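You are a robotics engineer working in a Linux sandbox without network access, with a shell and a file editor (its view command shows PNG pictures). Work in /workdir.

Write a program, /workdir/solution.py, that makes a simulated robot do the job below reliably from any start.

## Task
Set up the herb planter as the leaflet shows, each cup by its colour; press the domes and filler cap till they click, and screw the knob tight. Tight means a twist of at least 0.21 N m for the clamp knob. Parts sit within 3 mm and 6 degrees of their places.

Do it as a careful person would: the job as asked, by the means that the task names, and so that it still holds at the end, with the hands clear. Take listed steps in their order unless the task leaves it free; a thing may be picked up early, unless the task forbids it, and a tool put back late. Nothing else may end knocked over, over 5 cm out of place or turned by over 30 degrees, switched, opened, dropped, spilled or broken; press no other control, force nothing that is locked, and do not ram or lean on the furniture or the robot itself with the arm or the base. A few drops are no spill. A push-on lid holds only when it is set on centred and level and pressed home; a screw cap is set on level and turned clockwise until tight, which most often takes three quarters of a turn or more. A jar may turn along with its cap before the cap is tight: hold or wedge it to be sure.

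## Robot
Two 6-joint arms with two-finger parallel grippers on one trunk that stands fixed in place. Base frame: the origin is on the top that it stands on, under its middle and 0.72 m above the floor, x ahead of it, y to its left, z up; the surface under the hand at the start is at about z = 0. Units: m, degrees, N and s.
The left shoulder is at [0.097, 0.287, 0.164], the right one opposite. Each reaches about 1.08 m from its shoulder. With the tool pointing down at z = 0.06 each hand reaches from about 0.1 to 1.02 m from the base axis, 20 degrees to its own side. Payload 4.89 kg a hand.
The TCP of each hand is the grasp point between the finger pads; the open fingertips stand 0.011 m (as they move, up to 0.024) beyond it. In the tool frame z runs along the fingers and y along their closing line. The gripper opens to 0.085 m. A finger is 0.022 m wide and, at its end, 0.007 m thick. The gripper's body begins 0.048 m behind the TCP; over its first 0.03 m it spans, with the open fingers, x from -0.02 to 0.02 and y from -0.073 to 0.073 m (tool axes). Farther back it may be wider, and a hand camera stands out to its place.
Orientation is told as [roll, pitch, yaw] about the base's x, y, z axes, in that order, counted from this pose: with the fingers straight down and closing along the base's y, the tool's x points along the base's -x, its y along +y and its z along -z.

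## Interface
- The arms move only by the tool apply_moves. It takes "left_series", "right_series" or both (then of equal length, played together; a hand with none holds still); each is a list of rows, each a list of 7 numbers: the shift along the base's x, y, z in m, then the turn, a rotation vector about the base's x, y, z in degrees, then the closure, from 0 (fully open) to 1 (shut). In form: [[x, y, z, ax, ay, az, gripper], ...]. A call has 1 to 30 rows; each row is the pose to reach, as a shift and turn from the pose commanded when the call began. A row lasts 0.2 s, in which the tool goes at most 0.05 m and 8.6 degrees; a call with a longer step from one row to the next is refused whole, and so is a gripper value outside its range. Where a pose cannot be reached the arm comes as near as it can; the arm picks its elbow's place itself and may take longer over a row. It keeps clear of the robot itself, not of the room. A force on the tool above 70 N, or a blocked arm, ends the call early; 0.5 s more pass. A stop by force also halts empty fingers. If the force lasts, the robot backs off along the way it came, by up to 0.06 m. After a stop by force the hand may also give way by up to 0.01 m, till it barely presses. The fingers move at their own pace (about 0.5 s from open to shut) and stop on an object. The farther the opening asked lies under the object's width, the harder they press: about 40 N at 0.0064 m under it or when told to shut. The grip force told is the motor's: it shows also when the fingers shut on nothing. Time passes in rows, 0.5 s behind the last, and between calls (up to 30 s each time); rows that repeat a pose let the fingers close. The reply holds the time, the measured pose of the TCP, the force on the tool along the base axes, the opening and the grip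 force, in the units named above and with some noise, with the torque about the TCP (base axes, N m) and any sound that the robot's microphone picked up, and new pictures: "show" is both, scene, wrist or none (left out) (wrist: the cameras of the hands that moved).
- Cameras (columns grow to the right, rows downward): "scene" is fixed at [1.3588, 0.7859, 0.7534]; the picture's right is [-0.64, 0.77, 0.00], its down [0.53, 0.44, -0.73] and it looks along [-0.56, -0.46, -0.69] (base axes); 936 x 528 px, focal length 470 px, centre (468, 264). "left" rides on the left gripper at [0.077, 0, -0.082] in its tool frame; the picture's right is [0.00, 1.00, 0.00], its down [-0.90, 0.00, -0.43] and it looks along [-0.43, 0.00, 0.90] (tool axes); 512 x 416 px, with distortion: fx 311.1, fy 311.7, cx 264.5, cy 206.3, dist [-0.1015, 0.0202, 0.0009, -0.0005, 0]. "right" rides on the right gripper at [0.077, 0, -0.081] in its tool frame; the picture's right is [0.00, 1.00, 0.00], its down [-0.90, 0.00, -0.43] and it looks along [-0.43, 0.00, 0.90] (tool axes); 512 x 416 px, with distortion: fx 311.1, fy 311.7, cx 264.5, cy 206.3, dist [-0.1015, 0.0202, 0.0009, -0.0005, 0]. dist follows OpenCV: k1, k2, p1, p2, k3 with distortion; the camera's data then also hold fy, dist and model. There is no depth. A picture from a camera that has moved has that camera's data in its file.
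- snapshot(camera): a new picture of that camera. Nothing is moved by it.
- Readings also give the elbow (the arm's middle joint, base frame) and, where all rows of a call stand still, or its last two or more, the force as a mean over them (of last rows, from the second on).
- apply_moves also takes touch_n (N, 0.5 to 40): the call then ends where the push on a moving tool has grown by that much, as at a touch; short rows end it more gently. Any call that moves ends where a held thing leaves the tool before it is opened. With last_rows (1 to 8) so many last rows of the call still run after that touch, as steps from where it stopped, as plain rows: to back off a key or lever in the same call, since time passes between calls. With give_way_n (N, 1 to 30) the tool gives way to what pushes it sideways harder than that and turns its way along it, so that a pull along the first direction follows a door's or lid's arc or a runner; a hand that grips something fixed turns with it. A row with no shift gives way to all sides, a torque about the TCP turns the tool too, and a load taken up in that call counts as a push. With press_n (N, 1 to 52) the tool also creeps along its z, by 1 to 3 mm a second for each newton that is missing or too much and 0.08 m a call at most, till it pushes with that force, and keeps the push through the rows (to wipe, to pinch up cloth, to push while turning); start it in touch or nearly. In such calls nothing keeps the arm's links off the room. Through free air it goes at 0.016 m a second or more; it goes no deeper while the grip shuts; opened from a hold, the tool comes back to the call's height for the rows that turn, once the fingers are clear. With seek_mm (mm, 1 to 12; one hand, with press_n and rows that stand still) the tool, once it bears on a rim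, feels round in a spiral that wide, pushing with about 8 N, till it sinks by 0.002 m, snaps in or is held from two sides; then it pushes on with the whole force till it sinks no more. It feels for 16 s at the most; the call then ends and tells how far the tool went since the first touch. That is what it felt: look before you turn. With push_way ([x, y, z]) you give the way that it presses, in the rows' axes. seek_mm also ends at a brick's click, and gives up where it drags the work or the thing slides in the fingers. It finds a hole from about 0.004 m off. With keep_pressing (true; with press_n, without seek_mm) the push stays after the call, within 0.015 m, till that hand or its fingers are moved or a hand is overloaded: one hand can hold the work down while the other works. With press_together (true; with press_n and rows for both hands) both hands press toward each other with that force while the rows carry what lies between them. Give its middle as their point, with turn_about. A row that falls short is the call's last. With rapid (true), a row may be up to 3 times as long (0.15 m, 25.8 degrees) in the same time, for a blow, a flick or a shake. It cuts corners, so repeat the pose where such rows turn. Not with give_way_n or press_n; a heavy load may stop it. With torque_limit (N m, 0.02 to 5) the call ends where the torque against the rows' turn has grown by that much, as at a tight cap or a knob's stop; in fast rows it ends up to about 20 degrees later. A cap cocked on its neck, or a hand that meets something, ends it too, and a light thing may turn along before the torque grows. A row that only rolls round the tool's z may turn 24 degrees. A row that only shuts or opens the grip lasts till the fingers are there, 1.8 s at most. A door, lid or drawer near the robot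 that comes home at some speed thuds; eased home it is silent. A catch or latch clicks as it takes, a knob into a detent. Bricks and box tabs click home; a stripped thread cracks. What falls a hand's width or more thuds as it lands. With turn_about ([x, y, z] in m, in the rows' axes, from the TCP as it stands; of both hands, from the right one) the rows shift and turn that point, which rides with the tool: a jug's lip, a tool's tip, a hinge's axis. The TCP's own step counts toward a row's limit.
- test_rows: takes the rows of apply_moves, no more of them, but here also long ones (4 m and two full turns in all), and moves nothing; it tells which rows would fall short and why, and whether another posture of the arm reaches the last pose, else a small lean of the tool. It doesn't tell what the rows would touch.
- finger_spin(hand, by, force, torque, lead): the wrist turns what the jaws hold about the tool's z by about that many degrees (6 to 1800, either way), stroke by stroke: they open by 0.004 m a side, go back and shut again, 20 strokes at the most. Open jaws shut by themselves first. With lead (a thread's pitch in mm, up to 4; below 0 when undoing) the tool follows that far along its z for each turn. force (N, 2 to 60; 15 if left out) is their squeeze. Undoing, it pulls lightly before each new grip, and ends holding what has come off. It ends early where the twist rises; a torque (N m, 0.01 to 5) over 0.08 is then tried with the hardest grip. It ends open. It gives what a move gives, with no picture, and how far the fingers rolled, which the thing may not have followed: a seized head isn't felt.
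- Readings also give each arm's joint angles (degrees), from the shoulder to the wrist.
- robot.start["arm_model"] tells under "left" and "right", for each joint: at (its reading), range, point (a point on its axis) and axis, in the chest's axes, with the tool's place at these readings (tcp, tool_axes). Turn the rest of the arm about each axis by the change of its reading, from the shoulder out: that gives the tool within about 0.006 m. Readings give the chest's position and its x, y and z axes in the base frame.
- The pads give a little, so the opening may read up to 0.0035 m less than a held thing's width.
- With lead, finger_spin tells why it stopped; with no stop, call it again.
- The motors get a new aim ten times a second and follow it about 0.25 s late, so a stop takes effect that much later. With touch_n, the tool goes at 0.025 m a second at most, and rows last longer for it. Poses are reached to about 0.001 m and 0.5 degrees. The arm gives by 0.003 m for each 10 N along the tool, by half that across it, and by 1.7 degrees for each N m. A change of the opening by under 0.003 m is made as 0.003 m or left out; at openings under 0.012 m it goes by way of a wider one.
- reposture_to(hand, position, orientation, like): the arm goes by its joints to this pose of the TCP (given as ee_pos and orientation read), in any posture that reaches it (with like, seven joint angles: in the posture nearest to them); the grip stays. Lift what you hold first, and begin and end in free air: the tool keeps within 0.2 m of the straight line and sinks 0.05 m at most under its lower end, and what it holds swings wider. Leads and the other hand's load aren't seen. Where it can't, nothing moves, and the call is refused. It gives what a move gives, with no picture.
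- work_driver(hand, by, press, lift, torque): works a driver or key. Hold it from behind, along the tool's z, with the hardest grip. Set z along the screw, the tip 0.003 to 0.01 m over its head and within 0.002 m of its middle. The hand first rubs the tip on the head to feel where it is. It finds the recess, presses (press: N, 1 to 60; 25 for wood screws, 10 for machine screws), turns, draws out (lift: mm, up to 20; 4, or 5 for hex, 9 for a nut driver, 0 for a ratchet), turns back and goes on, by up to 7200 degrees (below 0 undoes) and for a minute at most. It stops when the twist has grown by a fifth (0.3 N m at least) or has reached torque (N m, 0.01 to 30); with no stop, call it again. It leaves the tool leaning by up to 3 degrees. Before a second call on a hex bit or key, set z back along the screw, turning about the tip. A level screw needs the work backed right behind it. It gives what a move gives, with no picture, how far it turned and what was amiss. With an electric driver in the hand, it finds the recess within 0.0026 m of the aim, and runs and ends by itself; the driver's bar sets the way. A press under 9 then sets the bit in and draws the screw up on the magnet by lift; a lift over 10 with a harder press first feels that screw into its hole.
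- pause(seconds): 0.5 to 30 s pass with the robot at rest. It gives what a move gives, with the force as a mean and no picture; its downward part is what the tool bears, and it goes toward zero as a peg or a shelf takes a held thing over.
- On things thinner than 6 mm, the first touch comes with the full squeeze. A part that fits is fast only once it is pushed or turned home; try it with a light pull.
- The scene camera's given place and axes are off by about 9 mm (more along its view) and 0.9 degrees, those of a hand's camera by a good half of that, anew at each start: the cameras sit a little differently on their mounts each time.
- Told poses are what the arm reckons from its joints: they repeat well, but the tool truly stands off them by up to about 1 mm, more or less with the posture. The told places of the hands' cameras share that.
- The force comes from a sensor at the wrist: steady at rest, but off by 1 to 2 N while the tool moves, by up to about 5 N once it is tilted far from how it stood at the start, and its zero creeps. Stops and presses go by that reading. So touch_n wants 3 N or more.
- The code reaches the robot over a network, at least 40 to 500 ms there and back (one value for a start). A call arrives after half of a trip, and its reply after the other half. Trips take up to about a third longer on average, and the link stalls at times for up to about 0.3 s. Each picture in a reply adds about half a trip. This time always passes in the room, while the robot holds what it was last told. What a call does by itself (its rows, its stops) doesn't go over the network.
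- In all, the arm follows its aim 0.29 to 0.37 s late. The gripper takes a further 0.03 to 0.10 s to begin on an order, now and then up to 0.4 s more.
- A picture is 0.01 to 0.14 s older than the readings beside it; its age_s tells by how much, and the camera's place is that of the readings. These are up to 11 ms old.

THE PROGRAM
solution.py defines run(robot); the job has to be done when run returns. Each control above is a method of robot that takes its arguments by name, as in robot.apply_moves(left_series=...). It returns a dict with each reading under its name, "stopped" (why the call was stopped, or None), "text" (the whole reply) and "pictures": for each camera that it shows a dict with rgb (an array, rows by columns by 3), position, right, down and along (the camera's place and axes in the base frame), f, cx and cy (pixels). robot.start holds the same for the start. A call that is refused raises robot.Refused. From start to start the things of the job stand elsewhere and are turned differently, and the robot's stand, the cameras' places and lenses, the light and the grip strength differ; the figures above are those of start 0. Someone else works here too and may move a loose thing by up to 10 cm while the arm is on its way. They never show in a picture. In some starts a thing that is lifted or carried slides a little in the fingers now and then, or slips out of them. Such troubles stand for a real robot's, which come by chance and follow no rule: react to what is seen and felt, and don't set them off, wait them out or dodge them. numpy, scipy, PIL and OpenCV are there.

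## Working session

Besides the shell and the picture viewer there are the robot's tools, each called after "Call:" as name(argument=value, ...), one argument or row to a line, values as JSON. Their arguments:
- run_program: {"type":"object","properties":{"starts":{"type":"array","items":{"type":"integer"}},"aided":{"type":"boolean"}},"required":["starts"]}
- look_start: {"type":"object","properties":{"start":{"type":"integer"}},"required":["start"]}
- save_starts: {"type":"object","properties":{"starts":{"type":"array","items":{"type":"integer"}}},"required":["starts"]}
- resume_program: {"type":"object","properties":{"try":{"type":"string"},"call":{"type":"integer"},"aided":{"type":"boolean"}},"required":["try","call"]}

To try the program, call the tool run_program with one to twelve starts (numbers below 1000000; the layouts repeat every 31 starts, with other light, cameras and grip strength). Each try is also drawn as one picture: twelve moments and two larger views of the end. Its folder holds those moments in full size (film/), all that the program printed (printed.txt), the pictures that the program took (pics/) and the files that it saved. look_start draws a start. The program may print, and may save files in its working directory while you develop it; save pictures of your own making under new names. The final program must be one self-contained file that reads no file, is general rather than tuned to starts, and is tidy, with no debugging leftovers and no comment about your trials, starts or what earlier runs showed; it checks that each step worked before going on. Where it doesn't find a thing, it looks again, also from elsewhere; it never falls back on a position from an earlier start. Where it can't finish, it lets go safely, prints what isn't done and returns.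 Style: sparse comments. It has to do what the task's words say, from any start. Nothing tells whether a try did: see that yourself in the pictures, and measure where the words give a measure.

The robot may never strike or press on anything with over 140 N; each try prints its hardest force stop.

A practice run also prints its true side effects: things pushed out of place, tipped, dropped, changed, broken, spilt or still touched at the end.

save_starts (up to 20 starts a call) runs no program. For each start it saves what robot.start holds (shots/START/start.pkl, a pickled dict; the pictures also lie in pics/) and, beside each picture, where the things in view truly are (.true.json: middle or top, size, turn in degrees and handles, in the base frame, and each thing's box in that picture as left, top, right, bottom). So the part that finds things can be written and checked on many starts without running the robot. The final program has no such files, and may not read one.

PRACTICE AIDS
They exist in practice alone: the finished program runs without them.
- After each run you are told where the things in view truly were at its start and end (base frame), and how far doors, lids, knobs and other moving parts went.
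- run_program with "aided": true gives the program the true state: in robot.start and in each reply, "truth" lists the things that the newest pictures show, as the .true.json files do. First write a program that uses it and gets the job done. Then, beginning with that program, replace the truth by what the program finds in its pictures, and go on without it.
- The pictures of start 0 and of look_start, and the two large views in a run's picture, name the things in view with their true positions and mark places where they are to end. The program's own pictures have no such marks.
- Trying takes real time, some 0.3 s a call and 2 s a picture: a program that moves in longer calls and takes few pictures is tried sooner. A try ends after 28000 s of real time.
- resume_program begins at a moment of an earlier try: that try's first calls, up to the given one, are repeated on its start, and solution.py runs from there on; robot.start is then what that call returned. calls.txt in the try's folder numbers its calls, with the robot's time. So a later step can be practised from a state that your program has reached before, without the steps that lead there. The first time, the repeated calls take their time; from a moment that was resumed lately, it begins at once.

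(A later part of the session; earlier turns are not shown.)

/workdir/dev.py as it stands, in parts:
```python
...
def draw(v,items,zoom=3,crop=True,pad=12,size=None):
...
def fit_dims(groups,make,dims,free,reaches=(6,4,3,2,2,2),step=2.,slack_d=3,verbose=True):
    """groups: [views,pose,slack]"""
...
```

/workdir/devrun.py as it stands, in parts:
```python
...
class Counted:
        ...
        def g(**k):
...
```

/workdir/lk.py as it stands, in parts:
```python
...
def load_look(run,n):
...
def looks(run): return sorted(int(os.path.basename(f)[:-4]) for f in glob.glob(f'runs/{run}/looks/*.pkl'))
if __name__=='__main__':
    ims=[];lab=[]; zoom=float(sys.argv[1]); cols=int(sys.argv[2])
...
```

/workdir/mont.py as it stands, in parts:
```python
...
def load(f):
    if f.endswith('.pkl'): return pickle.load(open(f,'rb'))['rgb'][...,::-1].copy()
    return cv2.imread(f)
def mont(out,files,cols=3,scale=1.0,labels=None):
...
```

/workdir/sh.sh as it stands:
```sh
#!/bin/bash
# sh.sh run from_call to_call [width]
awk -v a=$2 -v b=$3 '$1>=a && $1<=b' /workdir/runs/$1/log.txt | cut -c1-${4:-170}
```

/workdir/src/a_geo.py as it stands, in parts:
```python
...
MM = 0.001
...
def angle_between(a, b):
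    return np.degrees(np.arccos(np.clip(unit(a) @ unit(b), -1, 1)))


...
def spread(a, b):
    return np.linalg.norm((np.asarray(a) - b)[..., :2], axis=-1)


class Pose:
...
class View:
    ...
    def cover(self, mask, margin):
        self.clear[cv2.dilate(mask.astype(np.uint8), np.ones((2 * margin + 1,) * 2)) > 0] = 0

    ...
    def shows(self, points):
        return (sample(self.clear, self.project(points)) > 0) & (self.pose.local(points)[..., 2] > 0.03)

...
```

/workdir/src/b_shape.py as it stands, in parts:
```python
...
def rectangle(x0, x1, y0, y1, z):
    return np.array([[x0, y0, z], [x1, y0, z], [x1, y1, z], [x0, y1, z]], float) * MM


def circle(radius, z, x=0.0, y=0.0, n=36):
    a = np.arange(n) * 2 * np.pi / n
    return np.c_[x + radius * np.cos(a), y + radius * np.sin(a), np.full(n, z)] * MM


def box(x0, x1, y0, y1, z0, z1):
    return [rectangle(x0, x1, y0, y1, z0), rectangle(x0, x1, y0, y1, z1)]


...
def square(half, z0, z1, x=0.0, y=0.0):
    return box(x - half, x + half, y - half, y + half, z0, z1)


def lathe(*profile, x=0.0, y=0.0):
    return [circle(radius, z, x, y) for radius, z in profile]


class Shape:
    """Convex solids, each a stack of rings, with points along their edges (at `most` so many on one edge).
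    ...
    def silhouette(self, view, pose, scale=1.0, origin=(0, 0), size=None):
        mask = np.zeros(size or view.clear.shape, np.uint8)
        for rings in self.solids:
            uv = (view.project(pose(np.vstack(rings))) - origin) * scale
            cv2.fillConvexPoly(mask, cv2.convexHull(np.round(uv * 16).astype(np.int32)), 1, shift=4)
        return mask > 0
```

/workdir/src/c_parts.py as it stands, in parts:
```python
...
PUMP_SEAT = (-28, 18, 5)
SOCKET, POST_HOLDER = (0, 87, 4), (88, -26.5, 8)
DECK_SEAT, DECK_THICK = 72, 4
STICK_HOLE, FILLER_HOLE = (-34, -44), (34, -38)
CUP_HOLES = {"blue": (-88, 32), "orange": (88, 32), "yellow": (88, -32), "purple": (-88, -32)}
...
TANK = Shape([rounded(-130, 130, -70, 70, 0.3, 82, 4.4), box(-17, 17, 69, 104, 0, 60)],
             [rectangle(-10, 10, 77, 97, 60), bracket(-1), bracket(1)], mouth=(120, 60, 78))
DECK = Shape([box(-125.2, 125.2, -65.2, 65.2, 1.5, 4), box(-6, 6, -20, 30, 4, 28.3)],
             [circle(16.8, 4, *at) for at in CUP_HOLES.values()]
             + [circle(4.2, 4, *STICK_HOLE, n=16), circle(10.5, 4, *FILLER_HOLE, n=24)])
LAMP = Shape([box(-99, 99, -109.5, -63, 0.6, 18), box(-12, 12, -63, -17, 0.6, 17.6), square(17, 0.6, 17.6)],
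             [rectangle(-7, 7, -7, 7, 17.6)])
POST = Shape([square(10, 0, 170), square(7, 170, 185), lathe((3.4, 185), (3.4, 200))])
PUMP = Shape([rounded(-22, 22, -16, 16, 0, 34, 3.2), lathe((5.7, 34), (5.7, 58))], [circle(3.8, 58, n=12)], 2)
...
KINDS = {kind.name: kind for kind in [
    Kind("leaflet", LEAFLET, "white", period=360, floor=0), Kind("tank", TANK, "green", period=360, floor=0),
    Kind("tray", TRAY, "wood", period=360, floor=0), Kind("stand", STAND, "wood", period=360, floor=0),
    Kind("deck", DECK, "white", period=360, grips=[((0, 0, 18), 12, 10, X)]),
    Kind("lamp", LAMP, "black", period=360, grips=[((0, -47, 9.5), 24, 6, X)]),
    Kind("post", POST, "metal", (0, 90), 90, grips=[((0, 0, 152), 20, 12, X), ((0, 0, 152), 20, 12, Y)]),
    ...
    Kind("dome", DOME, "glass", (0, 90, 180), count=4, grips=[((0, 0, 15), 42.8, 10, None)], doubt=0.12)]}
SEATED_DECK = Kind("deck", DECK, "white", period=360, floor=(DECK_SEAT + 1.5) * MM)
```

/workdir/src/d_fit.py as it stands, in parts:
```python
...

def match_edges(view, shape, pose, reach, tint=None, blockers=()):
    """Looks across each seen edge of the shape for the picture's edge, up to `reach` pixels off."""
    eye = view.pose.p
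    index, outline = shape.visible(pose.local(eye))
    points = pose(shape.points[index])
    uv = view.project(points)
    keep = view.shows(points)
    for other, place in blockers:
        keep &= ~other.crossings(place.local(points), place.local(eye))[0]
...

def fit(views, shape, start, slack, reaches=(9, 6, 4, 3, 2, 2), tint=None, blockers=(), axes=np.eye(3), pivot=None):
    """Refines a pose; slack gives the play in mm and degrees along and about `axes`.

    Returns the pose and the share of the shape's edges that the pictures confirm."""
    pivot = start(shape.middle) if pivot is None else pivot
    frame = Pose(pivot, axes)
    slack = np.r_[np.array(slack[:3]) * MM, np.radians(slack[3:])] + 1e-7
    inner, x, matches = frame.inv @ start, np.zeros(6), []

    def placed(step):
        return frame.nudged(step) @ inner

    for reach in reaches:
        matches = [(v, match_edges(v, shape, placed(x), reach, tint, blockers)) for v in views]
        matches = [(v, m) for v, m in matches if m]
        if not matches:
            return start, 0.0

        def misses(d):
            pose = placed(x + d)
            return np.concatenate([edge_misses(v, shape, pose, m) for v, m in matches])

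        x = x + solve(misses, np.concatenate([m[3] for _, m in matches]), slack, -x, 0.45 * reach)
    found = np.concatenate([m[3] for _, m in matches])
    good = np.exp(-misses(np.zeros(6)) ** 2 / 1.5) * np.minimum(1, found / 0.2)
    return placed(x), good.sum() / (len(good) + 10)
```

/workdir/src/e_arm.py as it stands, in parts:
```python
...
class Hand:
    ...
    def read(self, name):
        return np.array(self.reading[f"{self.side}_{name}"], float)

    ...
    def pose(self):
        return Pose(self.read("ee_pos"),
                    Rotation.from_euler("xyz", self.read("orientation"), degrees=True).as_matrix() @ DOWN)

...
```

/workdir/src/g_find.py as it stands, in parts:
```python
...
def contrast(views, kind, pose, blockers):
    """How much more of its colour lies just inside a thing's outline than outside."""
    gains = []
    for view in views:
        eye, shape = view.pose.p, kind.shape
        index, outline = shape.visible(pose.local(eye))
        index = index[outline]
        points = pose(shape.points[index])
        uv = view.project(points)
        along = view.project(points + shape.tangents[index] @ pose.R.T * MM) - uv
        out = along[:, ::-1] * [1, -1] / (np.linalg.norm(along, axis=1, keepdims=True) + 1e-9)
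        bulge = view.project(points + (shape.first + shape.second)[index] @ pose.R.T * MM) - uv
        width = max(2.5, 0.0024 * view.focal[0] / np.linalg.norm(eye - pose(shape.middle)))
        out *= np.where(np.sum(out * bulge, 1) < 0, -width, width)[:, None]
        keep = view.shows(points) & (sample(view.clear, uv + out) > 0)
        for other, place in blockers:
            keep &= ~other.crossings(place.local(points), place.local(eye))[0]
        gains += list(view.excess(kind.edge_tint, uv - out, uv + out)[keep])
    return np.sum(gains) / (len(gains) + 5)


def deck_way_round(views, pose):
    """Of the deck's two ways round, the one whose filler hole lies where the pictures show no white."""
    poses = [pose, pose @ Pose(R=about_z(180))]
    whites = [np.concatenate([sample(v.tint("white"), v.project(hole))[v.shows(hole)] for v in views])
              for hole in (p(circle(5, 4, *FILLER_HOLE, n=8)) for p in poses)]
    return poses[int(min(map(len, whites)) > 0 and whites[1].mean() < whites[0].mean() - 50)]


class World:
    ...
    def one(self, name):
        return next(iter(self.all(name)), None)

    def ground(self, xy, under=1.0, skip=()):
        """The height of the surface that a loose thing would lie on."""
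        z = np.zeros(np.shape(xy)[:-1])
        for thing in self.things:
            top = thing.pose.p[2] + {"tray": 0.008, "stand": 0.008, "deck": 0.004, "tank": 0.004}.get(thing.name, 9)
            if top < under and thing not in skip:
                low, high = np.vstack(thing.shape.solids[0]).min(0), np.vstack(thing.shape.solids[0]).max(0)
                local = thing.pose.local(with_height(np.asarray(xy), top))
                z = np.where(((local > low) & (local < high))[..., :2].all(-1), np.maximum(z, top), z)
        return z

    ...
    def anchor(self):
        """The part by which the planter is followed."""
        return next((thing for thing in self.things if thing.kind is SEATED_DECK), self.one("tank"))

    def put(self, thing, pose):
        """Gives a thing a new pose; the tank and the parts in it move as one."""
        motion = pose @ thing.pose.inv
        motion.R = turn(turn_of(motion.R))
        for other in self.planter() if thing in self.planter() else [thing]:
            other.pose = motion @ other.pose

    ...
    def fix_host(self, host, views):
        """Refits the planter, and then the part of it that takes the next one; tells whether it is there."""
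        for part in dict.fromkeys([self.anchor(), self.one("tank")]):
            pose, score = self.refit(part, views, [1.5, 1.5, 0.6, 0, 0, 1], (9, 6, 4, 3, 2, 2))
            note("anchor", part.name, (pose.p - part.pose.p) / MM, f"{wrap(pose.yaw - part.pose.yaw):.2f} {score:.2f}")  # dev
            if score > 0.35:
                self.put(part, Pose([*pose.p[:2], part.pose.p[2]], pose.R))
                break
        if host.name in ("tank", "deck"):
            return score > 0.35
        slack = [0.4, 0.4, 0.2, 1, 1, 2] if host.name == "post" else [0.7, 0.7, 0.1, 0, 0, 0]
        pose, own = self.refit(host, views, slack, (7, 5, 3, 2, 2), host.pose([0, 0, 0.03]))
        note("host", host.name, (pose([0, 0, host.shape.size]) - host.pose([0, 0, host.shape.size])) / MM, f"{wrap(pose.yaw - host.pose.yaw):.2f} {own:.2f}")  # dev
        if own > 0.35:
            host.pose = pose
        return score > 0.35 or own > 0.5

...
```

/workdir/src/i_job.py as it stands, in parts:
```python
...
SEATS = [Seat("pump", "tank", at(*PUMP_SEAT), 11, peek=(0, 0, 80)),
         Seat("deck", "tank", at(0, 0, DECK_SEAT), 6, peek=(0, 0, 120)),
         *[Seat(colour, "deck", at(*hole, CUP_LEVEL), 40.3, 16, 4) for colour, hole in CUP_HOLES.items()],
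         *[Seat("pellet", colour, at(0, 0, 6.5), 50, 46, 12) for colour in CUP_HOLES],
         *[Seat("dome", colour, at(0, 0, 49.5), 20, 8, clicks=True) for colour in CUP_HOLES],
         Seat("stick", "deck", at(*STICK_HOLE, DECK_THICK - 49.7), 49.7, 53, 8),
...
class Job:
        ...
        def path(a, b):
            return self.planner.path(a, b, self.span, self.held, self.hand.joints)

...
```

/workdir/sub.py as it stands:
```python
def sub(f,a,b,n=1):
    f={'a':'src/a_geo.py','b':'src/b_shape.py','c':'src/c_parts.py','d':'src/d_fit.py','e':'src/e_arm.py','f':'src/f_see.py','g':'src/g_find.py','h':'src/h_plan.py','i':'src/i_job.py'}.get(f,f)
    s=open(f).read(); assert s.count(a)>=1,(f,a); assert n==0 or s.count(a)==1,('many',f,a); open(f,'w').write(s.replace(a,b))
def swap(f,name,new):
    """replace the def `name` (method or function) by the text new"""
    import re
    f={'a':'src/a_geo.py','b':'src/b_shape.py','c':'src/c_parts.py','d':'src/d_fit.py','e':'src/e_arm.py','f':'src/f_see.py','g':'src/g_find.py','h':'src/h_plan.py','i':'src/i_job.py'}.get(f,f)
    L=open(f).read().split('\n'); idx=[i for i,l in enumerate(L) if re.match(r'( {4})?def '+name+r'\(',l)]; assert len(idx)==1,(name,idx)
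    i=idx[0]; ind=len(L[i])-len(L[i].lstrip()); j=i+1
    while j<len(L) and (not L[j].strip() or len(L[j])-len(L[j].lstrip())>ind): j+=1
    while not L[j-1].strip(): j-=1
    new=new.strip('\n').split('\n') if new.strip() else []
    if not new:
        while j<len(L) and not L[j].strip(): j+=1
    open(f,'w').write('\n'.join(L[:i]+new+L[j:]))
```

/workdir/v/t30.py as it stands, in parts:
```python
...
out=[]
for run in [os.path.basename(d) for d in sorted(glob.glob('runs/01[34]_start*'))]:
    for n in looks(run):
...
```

View /workdir/v/m.png

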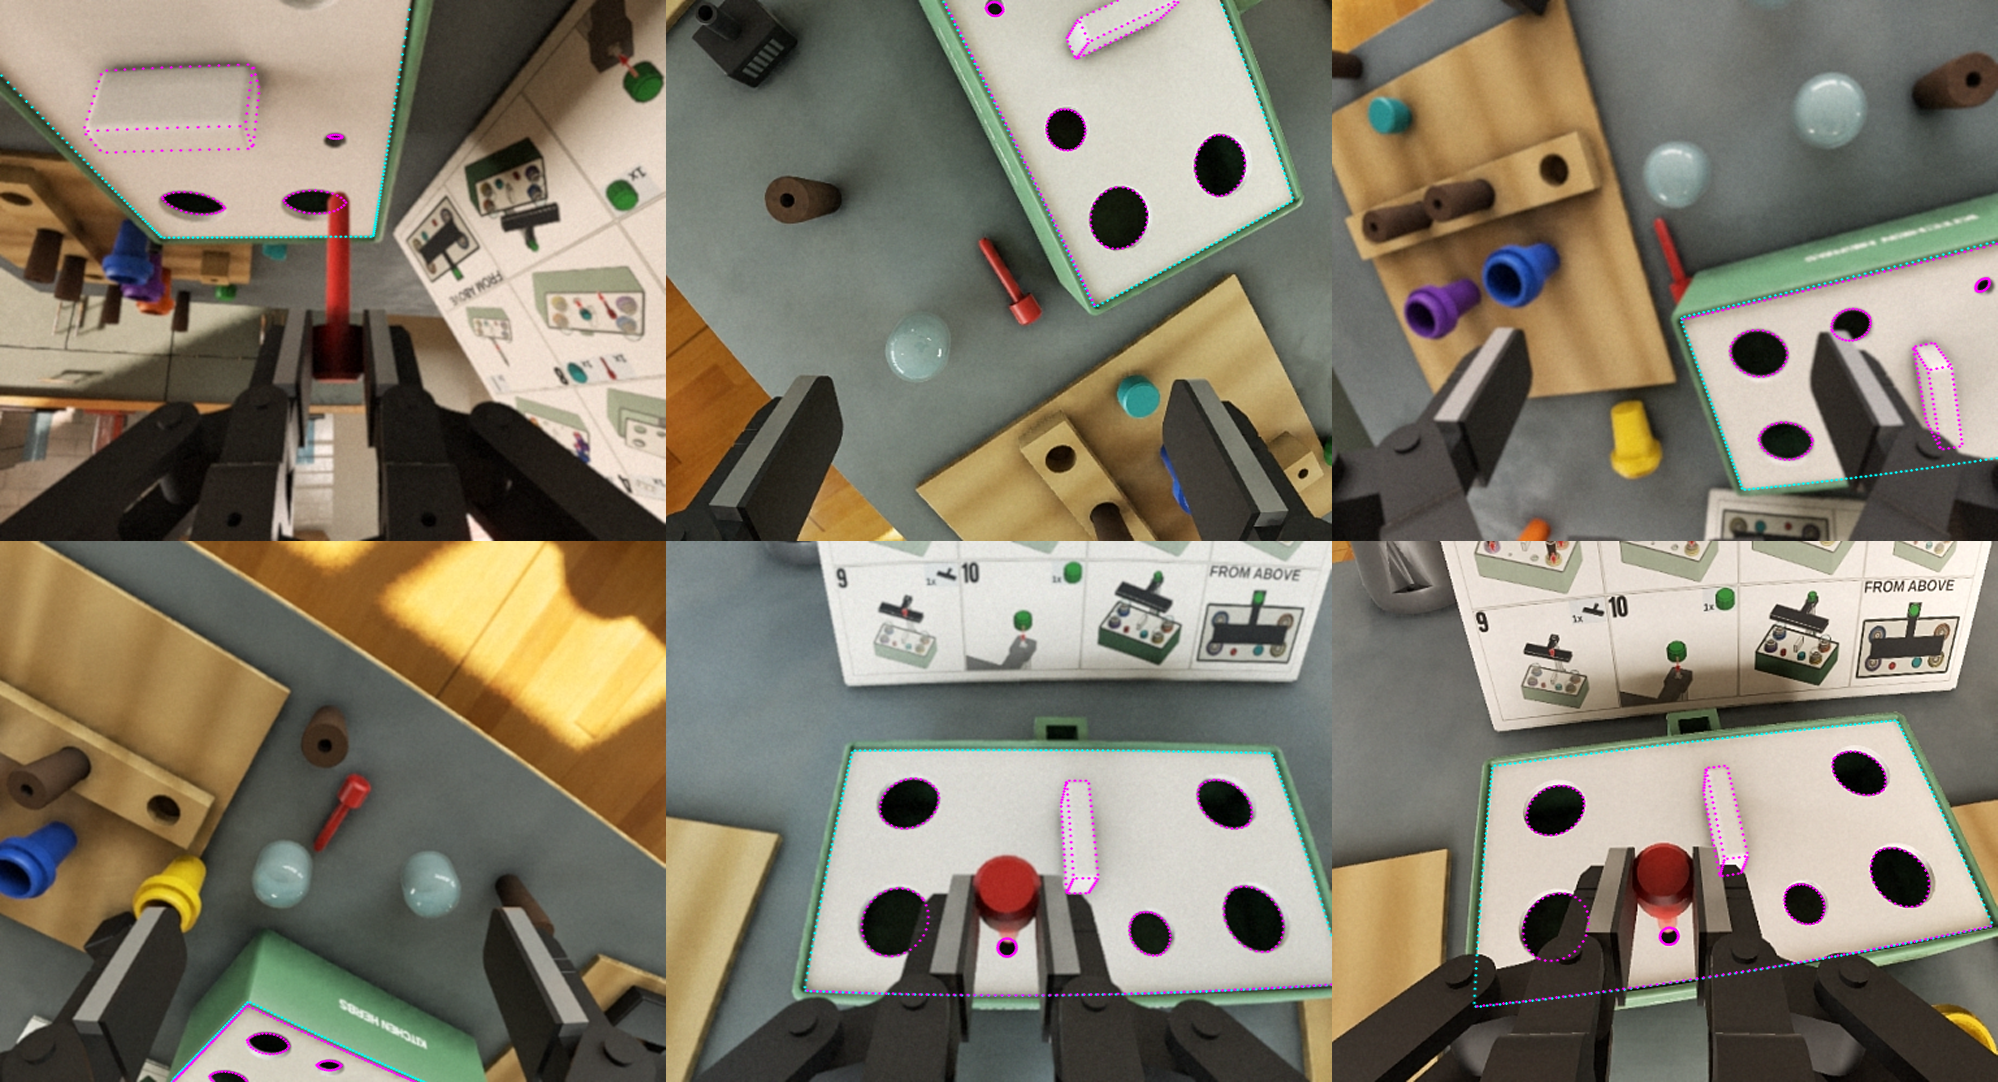

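```bash
cd /workdir && python - <<'E'
from sub import *
sub('c','SOCKET, POST_HOLDER = (0, 87, 4)','SOCKET, POST_HOLDER = (0, 87, 20)')
sub('c','DECK_SEAT, DECK_THICK = 72, 4','DECK_SEAT, DECK_THICK = 72, 5')
sub('c','rectangle(-10, 10, 77, 97, 60)','rectangle(-10.3, 10.3, 76.7, 97.3, 60)')
sub('c','''DECK = Shape([box(-125.2, 125.2, -65.2, 65.2, 1.5, 4), box(-6, 6, -20, 30, 4, 28.3)],
             [circle(16.8, 4, *at) for at in CUP_HOLES.values()]
             + [circle(4.2, 4, *STICK_HOLE, n=16), circle(10.5, 4, *FILLER_HOLE, n=24)])''',
'''DECK = Shape([box(-125.2, 125.2, -65, 65, 1, DECK_THICK), box(-5.5, 5.5, -19, 30, DECK_THICK, 29)],
             holes=[[circle(radius, z, *place, n=n) for z in (-0.2, DECK_THICK - 0.2)] for radius, place, n in
                    [(4.4, STICK_HOLE, 16), (10.7, FILLER_HOLE, 24), *[(16.8, p, 36) for p in CUP_HOLES.values()]]])''')
sub('c','''             [rectangle(-7, 7, -7, 7, 17.6)])''','''             holes=[square(7.3, 0.6, 17.6)])''')
sub('c','lathe((3.4, 185), (3.4, 200))])','[circle(3.4, z, n=16) for z in (185, 200)]], step=1.5, most=14)')
sub('c','floor=(DECK_SEAT + 1.5) * MM','floor=(DECK_SEAT + 1) * MM')
sub('g','"deck": 0.004','"deck": 0.005')
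sub('g','circle(5, 4, *FILLER_HOLE, n=8)','circle(5, DECK_THICK, *FILLER_HOLE, n=8)')
sub('d','def match_edges(view, shape, pose, reach, tint=None, blockers=()):','def match_edges(view, shape, pose, reach, tint=None, blockers=(), focus=None):')
sub('d','''    keep = view.shows(points)
''','''    keep = view.shows(points)
    if focus is not None:
        keep &= np.linalg.norm(points - focus, axis=1) < 0.03
''')
sub('d','''blockers=(), axes=np.eye(3), pivot=None):
    """Refines a pose; slack gives the play in mm and degrees along and about `axes`.
''','''blockers=(), axes=np.eye(3), pivot=None,
        focus=None):
    """Refines a pose; slack gives the play in mm and degrees along and about `axes`; only edges near `focus` count.
''')
sub('d','reach, tint, blockers)) for v in views]','reach, tint, blockers, focus)) for v in views]')
swap('g','refit','''
    def refit(self, thing, views, slack, reaches=(6, 4, 3, 2, 2), **options):
        """Fits a part of the planter about its known pose; returns the pose and how well the pictures confirm it."""
        blockers = self.blockers(thing.middle, thing.shape.radius, views, [thing])
        return fit(views, thing.shape, thing.pose, slack, reaches, thing.kind.edge_tint, blockers, **options)
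''')
sub('g','(7, 5, 3, 2, 2), host.pose([0, 0, 0.03]))','(7, 5, 3, 2, 2), pivot=host.pose([0, 0, 0.03]))')
E
cat > v/t32.py <<'E'
exec(open('lk.py').read().split("if __name__")[0])
np.set_printoptions(precision=1,suppress=True)
def note(*a): pass
want=sys.argv[1]
for run in [os.path.basename(d) for d in sorted(glob.glob('runs/01[34]_start*'))]:
    k=0; ns=looks(run)
    for n,n2 in zip(ns,ns[1:]):
        v,W,T,held=load_look(run,n)
        if not held or held[0].name!=want or k>=int(sys.argv[2]): continue
        seat=next(s for s in SEATS if s.part==want); host=W.one(seat.host); mouth=lambda p:(p@seat.place)([0,0,seat.depth])
        if spread(held[0].pose.p,mouth(host.pose))>.03: continue
        k+=1; v.cover(held[0].shape.silhouette(v,held[0].pose),3)
        old=mouth(load_look(run,n2)[1].one(seat.host).pose)
        a=W.anchor(); p,sc=W.refit(a,[v],[1.5,1.5,.6,0,0,1],(9,6,4,3,2,2)); dz=p.p[2]-a.pose.p[2]; W.put(a,Pose([*p.p[:2],a.pose.p[2]],p.R)); g=mouth(host.pose)
        p,own=W.refit(host,[v],[.8,.8,.05,0,0,0],(5,3,2,2),focus=g)
        print(run[-7:],n,f'h{(held[0].pose.p[2]-g[2])/MM:.0f}','global-old',(g-old)[:2]/MM,f'dz {dz/MM:.1f} {sc:.2f}','local-global',(mouth(p)-g)[:2]/MM,f'{own:.2f}')
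E
python v/t32.py cap 2; python v/t32.py post 4
```

```text
Traceback (most recent call last):
  File "/workdir/v/t32.py", line 8, in <module>
    v,W,T,held=load_look(run,n)
               ~~~~~~~~~^^^^^^^
  File "<string>", line 4, in load_look
TypeError: __main__.Pose() argument after * must be an iterable, not NoneType
Traceback (most recent call last):
  File "/workdir/v/t32.py", line 8, in <module>
    v,W,T,held=load_look(run,n)
               ~~~~~~~~~^^^^^^^
  File "<string>", line 4, in load_look
TypeError: __main__.Pose() argument after * must be an iterable, not NoneType
```

```bash
cd /workdir && sed -i 's/k=0; ns=looks(run)/k=0; ns=[n for n in looks(run) if n>32]/' v/t32.py; python v/t32.py cap 2; python v/t32.py post 4
```

```text
start13 394 h24 global-old [-58.  -21.5] dz -0.0 0.52 local-global [0. 0.] 0.00
start13 397 h6 global-old [-174.7  -68.2] dz 0.0 0.18 local-global [0. 0.] 0.00
start12 81 h24 global-old [ 0. -0.] dz -0.1 0.82 local-global [-0.  0.] 0.58
start12 84 h6 global-old [0.1 0.1] dz -0.1 0.78 local-global [ 0. -0.] 0.44
start13 80 h24 global-old [-0.1 -0.5] dz -0.4 0.75 local-global [ 0.  -0.1] 0.61
start13 83 h7 global-old [-0.2 -0.6] dz -0.2 0.75 local-global [-0.  -0.1] 0.50
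start19 107 h25 global-old [ 0.1 -0.1] dz -0.3 0.81 local-global [ 0. -0.] 0.60
start19 110 h6 global-old [ 0.1 -0.4] dz -0.2 0.84 local-global [0.1 0. ] 0.59
start26 99 h24 global-old [-0.1 -0.1] dz -0.1 0.83 local-global [ 0. -0.] 0.70
start26 102 h6 global-old [-0.7 -0.6] dz 0.1 0.78 local-global [-0.  -0.1] 0.52
start28 110 h24 global-old [-0.2 -0.1] dz -0.2 0.78 local-global [0. 0.] 0.65
start28 113 h6 global-old [-0.1 -0.1] dz -0.1 0.74 local-global [-0. -0.] 0.49
_start5 107 h24 global-old [-0.2 -0.1] dz -0.2 0.78 local-global [0. 0.] 0.55
_start5 110 h6 global-old [-0.5 -0.1] dz -0.1 0.74 local-global [-0.   0.1] 0.49
start13 105 h9 global-old [-0.3  0.1] dz -0.6 0.82 local-global [ 0.  -0.1] 0.68
start13 108 h-9 global-old [-0.4  0.1] dz -0.5 0.79 local-global [-0.  -0.2] 0.58
start13 154 h9 global-old [-0.3  0.2] dz -0.3 0.80 local-global [-0.1 -0.2] 0.62
start13 157 h-9 global-old [-0.3  0.2] dz -0.6 0.78 local-global [ 0.  -0.1] 0.57
start19 134 h9 global-old [-0.1 -0. ] dz -0.2 0.73 local-global [0.1 0. ] 0.48
start19 137 h-9 global-old [-0.1  0. ] dz -0.1 0.75 local-global [ 0. -0.] 0.58
start19 177 h8 global-old [-0.  0.] dz -0.2 0.76 local-global [ 0.2 -0. ] 0.49
start19 180 h-9 global-old [-0.1  0. ] dz -0.2 0.79 local-global [0. 0.] 0.63
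_start5 134 h8 global-old [-0.2  0. ] dz -0.1 0.94 local-global [0.1 0.3] 0.56
_start5 137 h-9 global-old [-0.1  0.2] dz -0.1 0.91 local-global [-0.   0.3] 0.53
_start5 179 h10 global-old [ 0.9 -0.8] dz -0.1 0.84 local-global [-0.   0.2] 0.66
_start5 182 h-9 global-old [-0.2  0.2] dz -0.2 0.93 local-global [0.  0.2] 0.64
```

```bash
cd /workdir && ./sh.sh 014_start26 88 150 | grep -v "stopped touch"; ./sh.sh 014_start28 100 160 | grep -v "stopped touch"; python zk.py 400 4 014_start26:99,102:cap,deck:70 014_start28:110,113:cap,deck:70
```

```text
88 196s confirm stick [ 0.7 -0.1  0.2] tilt 0.6 yaw 0.0 0.61
88 196s ==== STEP 15 cap cpu 35
90 202s sight cap [-0.1  0.2  0. ] tilt 0 score 0.85
92 206s sight cap [-0.3  0.3 -0. ] tilt 0 score 0.87
96 215s grip cap tilt 8 direct True w 27.9/27.6 [-0.4  0.2  0.6] [0.3 0.  0.8] 40.3
99 222s hold cap [0.2 0.  0.1] [-0.   0.2  0. ] 0.62
99 222s hold cap [0.5 0.  0. ] [-0.   1.3 -0. ] 0.65
99 222s anchor deck [0.2 1.4 0.5] 0.15 0.67
102 225s hold cap [ 0.1  0.1 -0. ] [-0.  0.  0.] 0.49
102 225s hold cap [ 2.   0.2 -1.3] [-0.   3.1  0. ] 0.63
102 225s anchor deck [0.3 0.8 0.4] 0.10 0.59
105 230s down cap left 10.8 [-0.2 -0. ] [0.7 0.  1.2] [0.  0.1 0. ] 39.3
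109 236s down cap left 10.7 [ 1.9 -0.4] [ 0.3 -0.1  1.2] [ 0.   0.1 -0. ] 39.5
115 246s down cap left 3.9 [-1.5 -0.7] [0.2 0.1 2.2] [-0.   0.1 -0. ] 40.1
119 251s down cap left 7.5 [1.  1.2] [0.1 0.4 0.6] [-0.1  0.  -0. ] 39.7
122 254s down cap left 11.5 [-0.8 -1.5] [0.2 0.4 1.2] [-0.   0.1 -0. ] 40.4
128 264s down cap left 4.1 [-0.3  1.4] [ 0.  -0.1  1.7] [ 0.  0. -0.] 39.2
134 272s down cap left 8.1 [ 0.8 -1.8] [-0.3  0.6  0.7] [ 0.   0.1 -0. ] 40.2
135 273s MISHAP Mishap the cap doesn't go in
138 276s hold cap [-0.5  0.  -0.2] [-0.  -0.1  0. ] 0.55
138 276s hold cap [-1.3  0.1  0.4] [-0.  -0.7  0. ] 0.59
138 276s anchor deck [ 2.7 -1.1  0.2] 0.16 0.47
141 280s hold cap [ 0.4 -0.   0.2] [ 0.   0.2 -0. ] 0.62
141 280s hold cap [ 0.9 -0.2 -0.2] [ 0.   1.2 -0. ] 0.65
141 280s anchor deck [0.6 0.7 0.4] 0.06 0.58
144 284s down cap left 10.8 [0.2 0.1] [-0.2 -0.2  1.3] [ 0. -0.  0.] 39.9
148 290s down cap left 11.1 [ 1.8 -0.3] [ 0.3 -0.2  1.1] [ 0.  0. -0.] 39.4
102 199s sight cap [ 0.1 -1.5  0.9] tilt 0 score 0.86
104 202s sight cap [-0.5 -0.2 -0. ] tilt 0 score 0.87
107 209s grip cap tilt 0 direct True w 28.0/27.6 [0.2 0.2 0.8] [-0.9  0.   2.2] 33.3
110 213s hold cap [-0.1 -0.   0. ] [-0.   0.1 -0. ] 0.47
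110 213s hold cap [ 0.7 -0.   0.1] [ 0.   3.2 -0. ] 0.59
110 213s anchor deck [-0.1 -0.8  0.4] -0.24 0.69
113 216s hold cap [0.3 0.1 0.1] [-0.   0.1  0. ] 0.52
113 216s hold cap [ 0.6  0.3 -0.2] [-0.  -0.1  0. ] 0.57
113 216s anchor deck [-0.1  0.2  0.5] -0.01 0.66
118 223s down cap left 7.9 [-0.1 -0.2] [-0.5  0.3  0.8] [-0.  0.  0.] 33.7
123 228s down cap left 10.2 [ 1.8 -0. ] [-0.4 -0.2  0.3] [ 0.  0. -0.] 33.7
126 234s down cap left 3.2 [-1.3 -0.1] [-0.4 -0.4  0.9] [ 0. -0.  0.] 34.3
131 240s down cap left 7.4 [0.7 1.1] [-1.1 -0.5  0.8] [-0.  -0.1  0. ] 33.6
137 247s down cap left 8.0 [-0.5 -0.8] [-0.2  0.2  0.1] [0. 0. 0.] 33.7
140 252s down cap left 3.3 [-0.1  1.2] [-0.9 -0.1  0.7] [ 0.  -0.1  0. ] 34.2
145 258s down cap left 3.3 [ 1.2 -1.4] [-0.5  0.   0.6] [-0.  0.  0.] 34.1
146 259s MISHAP Mishap the cap doesn't go in
149 262s hold cap [-0.4 -0.1 -0.2] [ 0.  -0.2 -0. ] 0.64
149 262s hold cap [-0.9 -0.3  0.2] [ 0.  -0.8 -0. ] 0.68
149 262s anchor deck [ 2.  -1.3  0.4] -0.55 0.62
152 264s hold cap [0.5 0.  0.2] [-0.   0.3  0. ] 0.61
152 264s hold cap [0.7 0.1 0.2] [-0.   0.2  0. ] 0.61
152 264s anchor deck [0.  0.1 0.4] -0.00 0.66
154 268s down cap left 7.2 [-0.8  0.2] [-0.8 -0.2  0.4] [ 0. -0.  0.] 33.8
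157 272s down cap left 9.8 [ 1.7 -0.3] [-0.2  0.   0.5] [ 0. -0.  0.] 34.1
```

View /workdir/v/m.png

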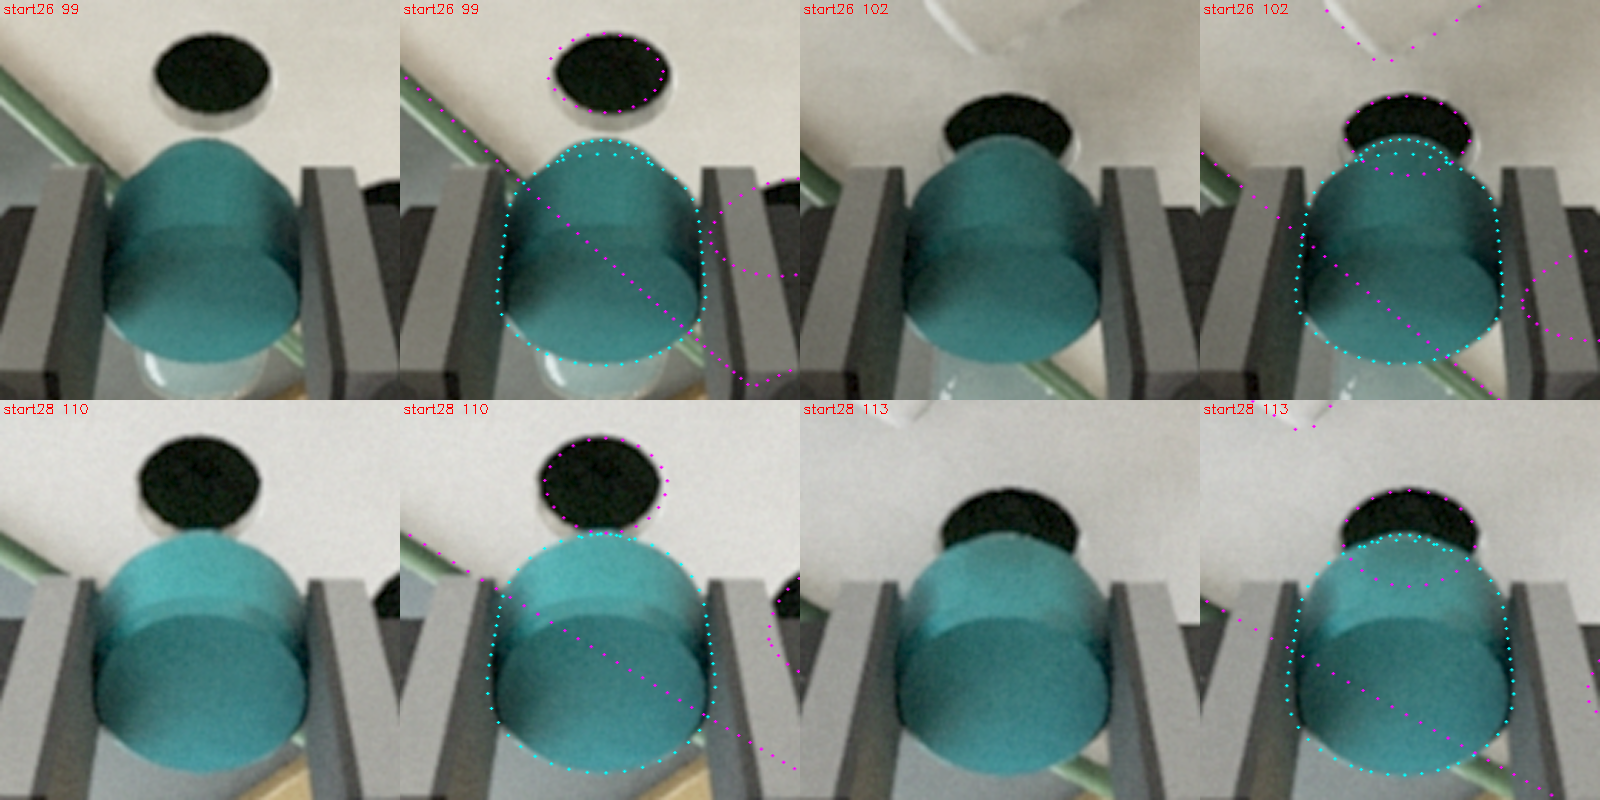

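```bash
cd /workdir && grep -h -e "sight cap" -e "hold cap" -e "grip cap" -e "aside cap" runs/014_start28/log.txt | head -7; grep -h -e "sight cap" -e "hold cap" -e "grip cap" -e "aside cap" runs/014_start5/log.txt | head -7;  grep -h -e "sight cap" -e "hold cap" -e "grip cap" -e "aside cap" runs/014_start12/log.txt | head -7; python zk.py 330 6 014_start28:90,97:cap:45 014_start5:88,94:cap:45 014_start12:74,81:cap:45
```

```text
73 145s sight cap [-0.4  0.5 -0.1] tilt 90 score 0.71
75 148s sight cap [-0.   0.4 -0. ] tilt 90 score 0.74
78 155s grip cap tilt 8 direct False w 27.7/27.6 [-0.1 -0.2  0.7] [-0.4 -1.1  2.7] 33.8
81 161s hold cap [0.3 0.1 0.2] [-0.  -0.1 -0. ] 0.40
81 161s hold cap [0.5 0.2 0.1] [-0.   0.2 -0. ] 0.40
81 161s hold cap [0.5 0.2 0.1] [-0.   0.2 -0. ] 0.40
83 165s aside cap [745.5 261.1  13.8] tilt 90 tool 7 [ 0.5  0.2 -0.3]
71 153s sight cap [ 0.  0. -0.] tilt 90 score 0.78
73 156s sight cap [-0.6  0.4  0. ] tilt 90 score 0.80
76 163s grip cap tilt 7 direct False w 27.2/27.6 [ 0.2 -0.1 -0. ] [ 0.  -0.6 -0.6] 39.0
79 171s hold cap [ 0.2 -0.   0. ] [-0.   0.2  0. ] 0.53
79 171s hold cap [ 0.5 -0.1 -0.2] [ 0.   1.8 -0. ] 0.68
81 175s aside cap [745.5 148.8  13.8] tilt 90 tool 6 [-0.1 -0.2  0.5]
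85 180s sight cap [ 0.2 -0.5 -0.5] tilt 90 score 0.77
73 160s sight cap [-0.1  0.   0. ] tilt 0 score 0.66
75 162s sight cap [-0.3 -0.5 -0. ] tilt 0 score 0.72
78 169s grip cap tilt 0 direct True w 30.1/27.6 [ 0.  -0.2  0.4] [ 0.5 -0.3  0.7] 39.3
81 175s hold cap [ 0.1 -0.   0.1] [0. 0. 0.] 0.19
81 175s hold cap [ 0.9 -0.1 -0.4] [ 0. -0.  0.] 0.34
81 175s hold cap [ 0.9 -0.1 -0.4] [ 0. -0.  0.] 0.34
84 179s hold cap [ 0.1 -0.   0.1] [ 0.  0. -0.] 0.30
```

View /workdir/v/m.png

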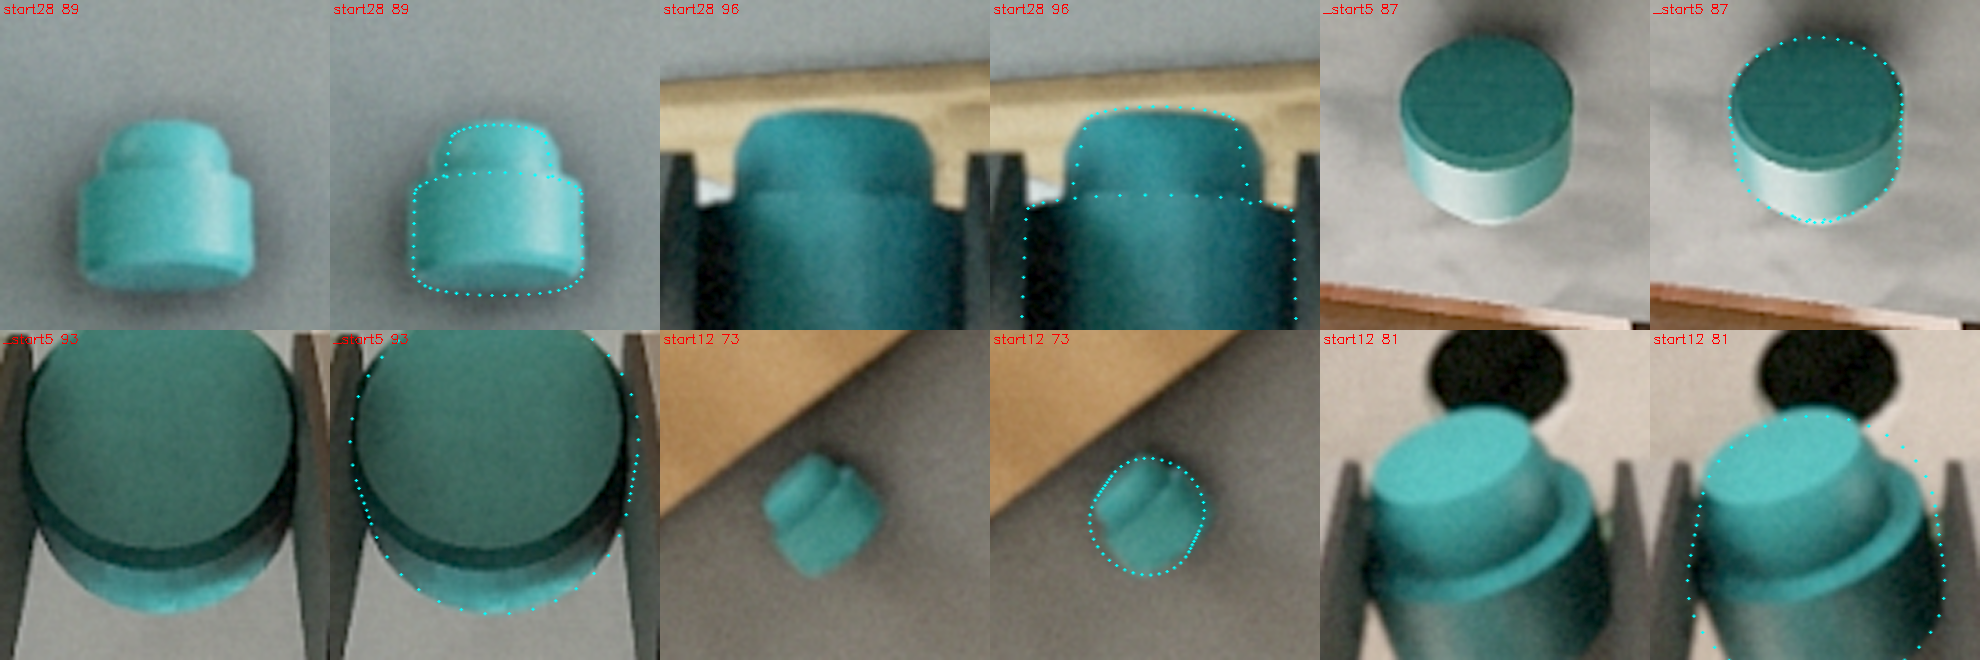

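```bash
cd /workdir && cat > v/t33.py <<'E'
exec(open('lk.py').read().split("if __name__")[0])
def collect(name,most=40,far=.24,runs='runs/01[34]_start*',skip=('014_start12',)):
    groups=[]
    for run in [os.path.basename(d) for d in sorted(glob.glob(runs))]:
        if run in skip: continue
        ns=[n for n in looks(run) if n>32]; k=0
        for n,n2 in zip(ns,ns[1:]):
            s=pickle.load(open(f'runs/{run}/looks/{n:03d}.pkl','rb')); st=s['state']; pic=s['pic']
            ts=[t for t in st['things'] if t[0]==name]
            h=st['held'] and st['things'][st['held'][0]][0]==name
            if not ts or k>=6: continue
            P=Pose(s['ee'],s['R'])@Pose(*st['held'][1]) if h else Pose(ts[0][1],ts[0][2])
            if ts[0][4] or np.linalg.norm(P.p-pic['position'])>far or angle_between(P.p-pic['position'],pic['along'])>28: continue
            v=load_look(run,n)[0]; K=KINDS[name]
            P2,sc=fit([v],K.shape,P,[1,1,.5,2,2,2],(6,4,3,2),K.edge_tint)
            if sc>.38: groups.append([[v],P2,[.6,.6,.4,1,1,1] if h else [1,1,.2]+([0,0,0] if P.tilt<5 else [1,1,3])]); k+=1
    return groups[:most]
def show(groups,shape,n=12):
    g=groups[::max(1,len(groups)//n)][:n]; mont('v/m.png',[draw(x[0][0],[(shape,x[1])],size=300) for x in g],6,1,['']*n)
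if __name__=='__main__':
    groups=collect('cap'); print(len(groups))
    def make(d): return Shape([lathe((d['r0'],0),(d['r1'],3),(d['r2'],6),(d['r2']+.01,d['z'])),lathe((d['R'],d['z']),(d['R'],d['t']-1.2),(d['R']-1.2,d['t']))],step=2)
    dims=dict(r0=8.2,r1=10,r2=10.5,z=9.8,R=13.9,t=24.2)
    r=fit_dims(groups,make,dims,list(dims),verbose=False); print({k:round(float(x),2) for k,x in r.items()}); show(groups,make(r))
E
time python v/t33.py
```

```text
40
{'r0': 8.25, 'r1': 10.26, 'r2': 10.75, 'z': 9.34, 'R': 13.85, 't': 23.87}
real	0m6.787s
user	0m7.214s
sys	0m0.327s
```

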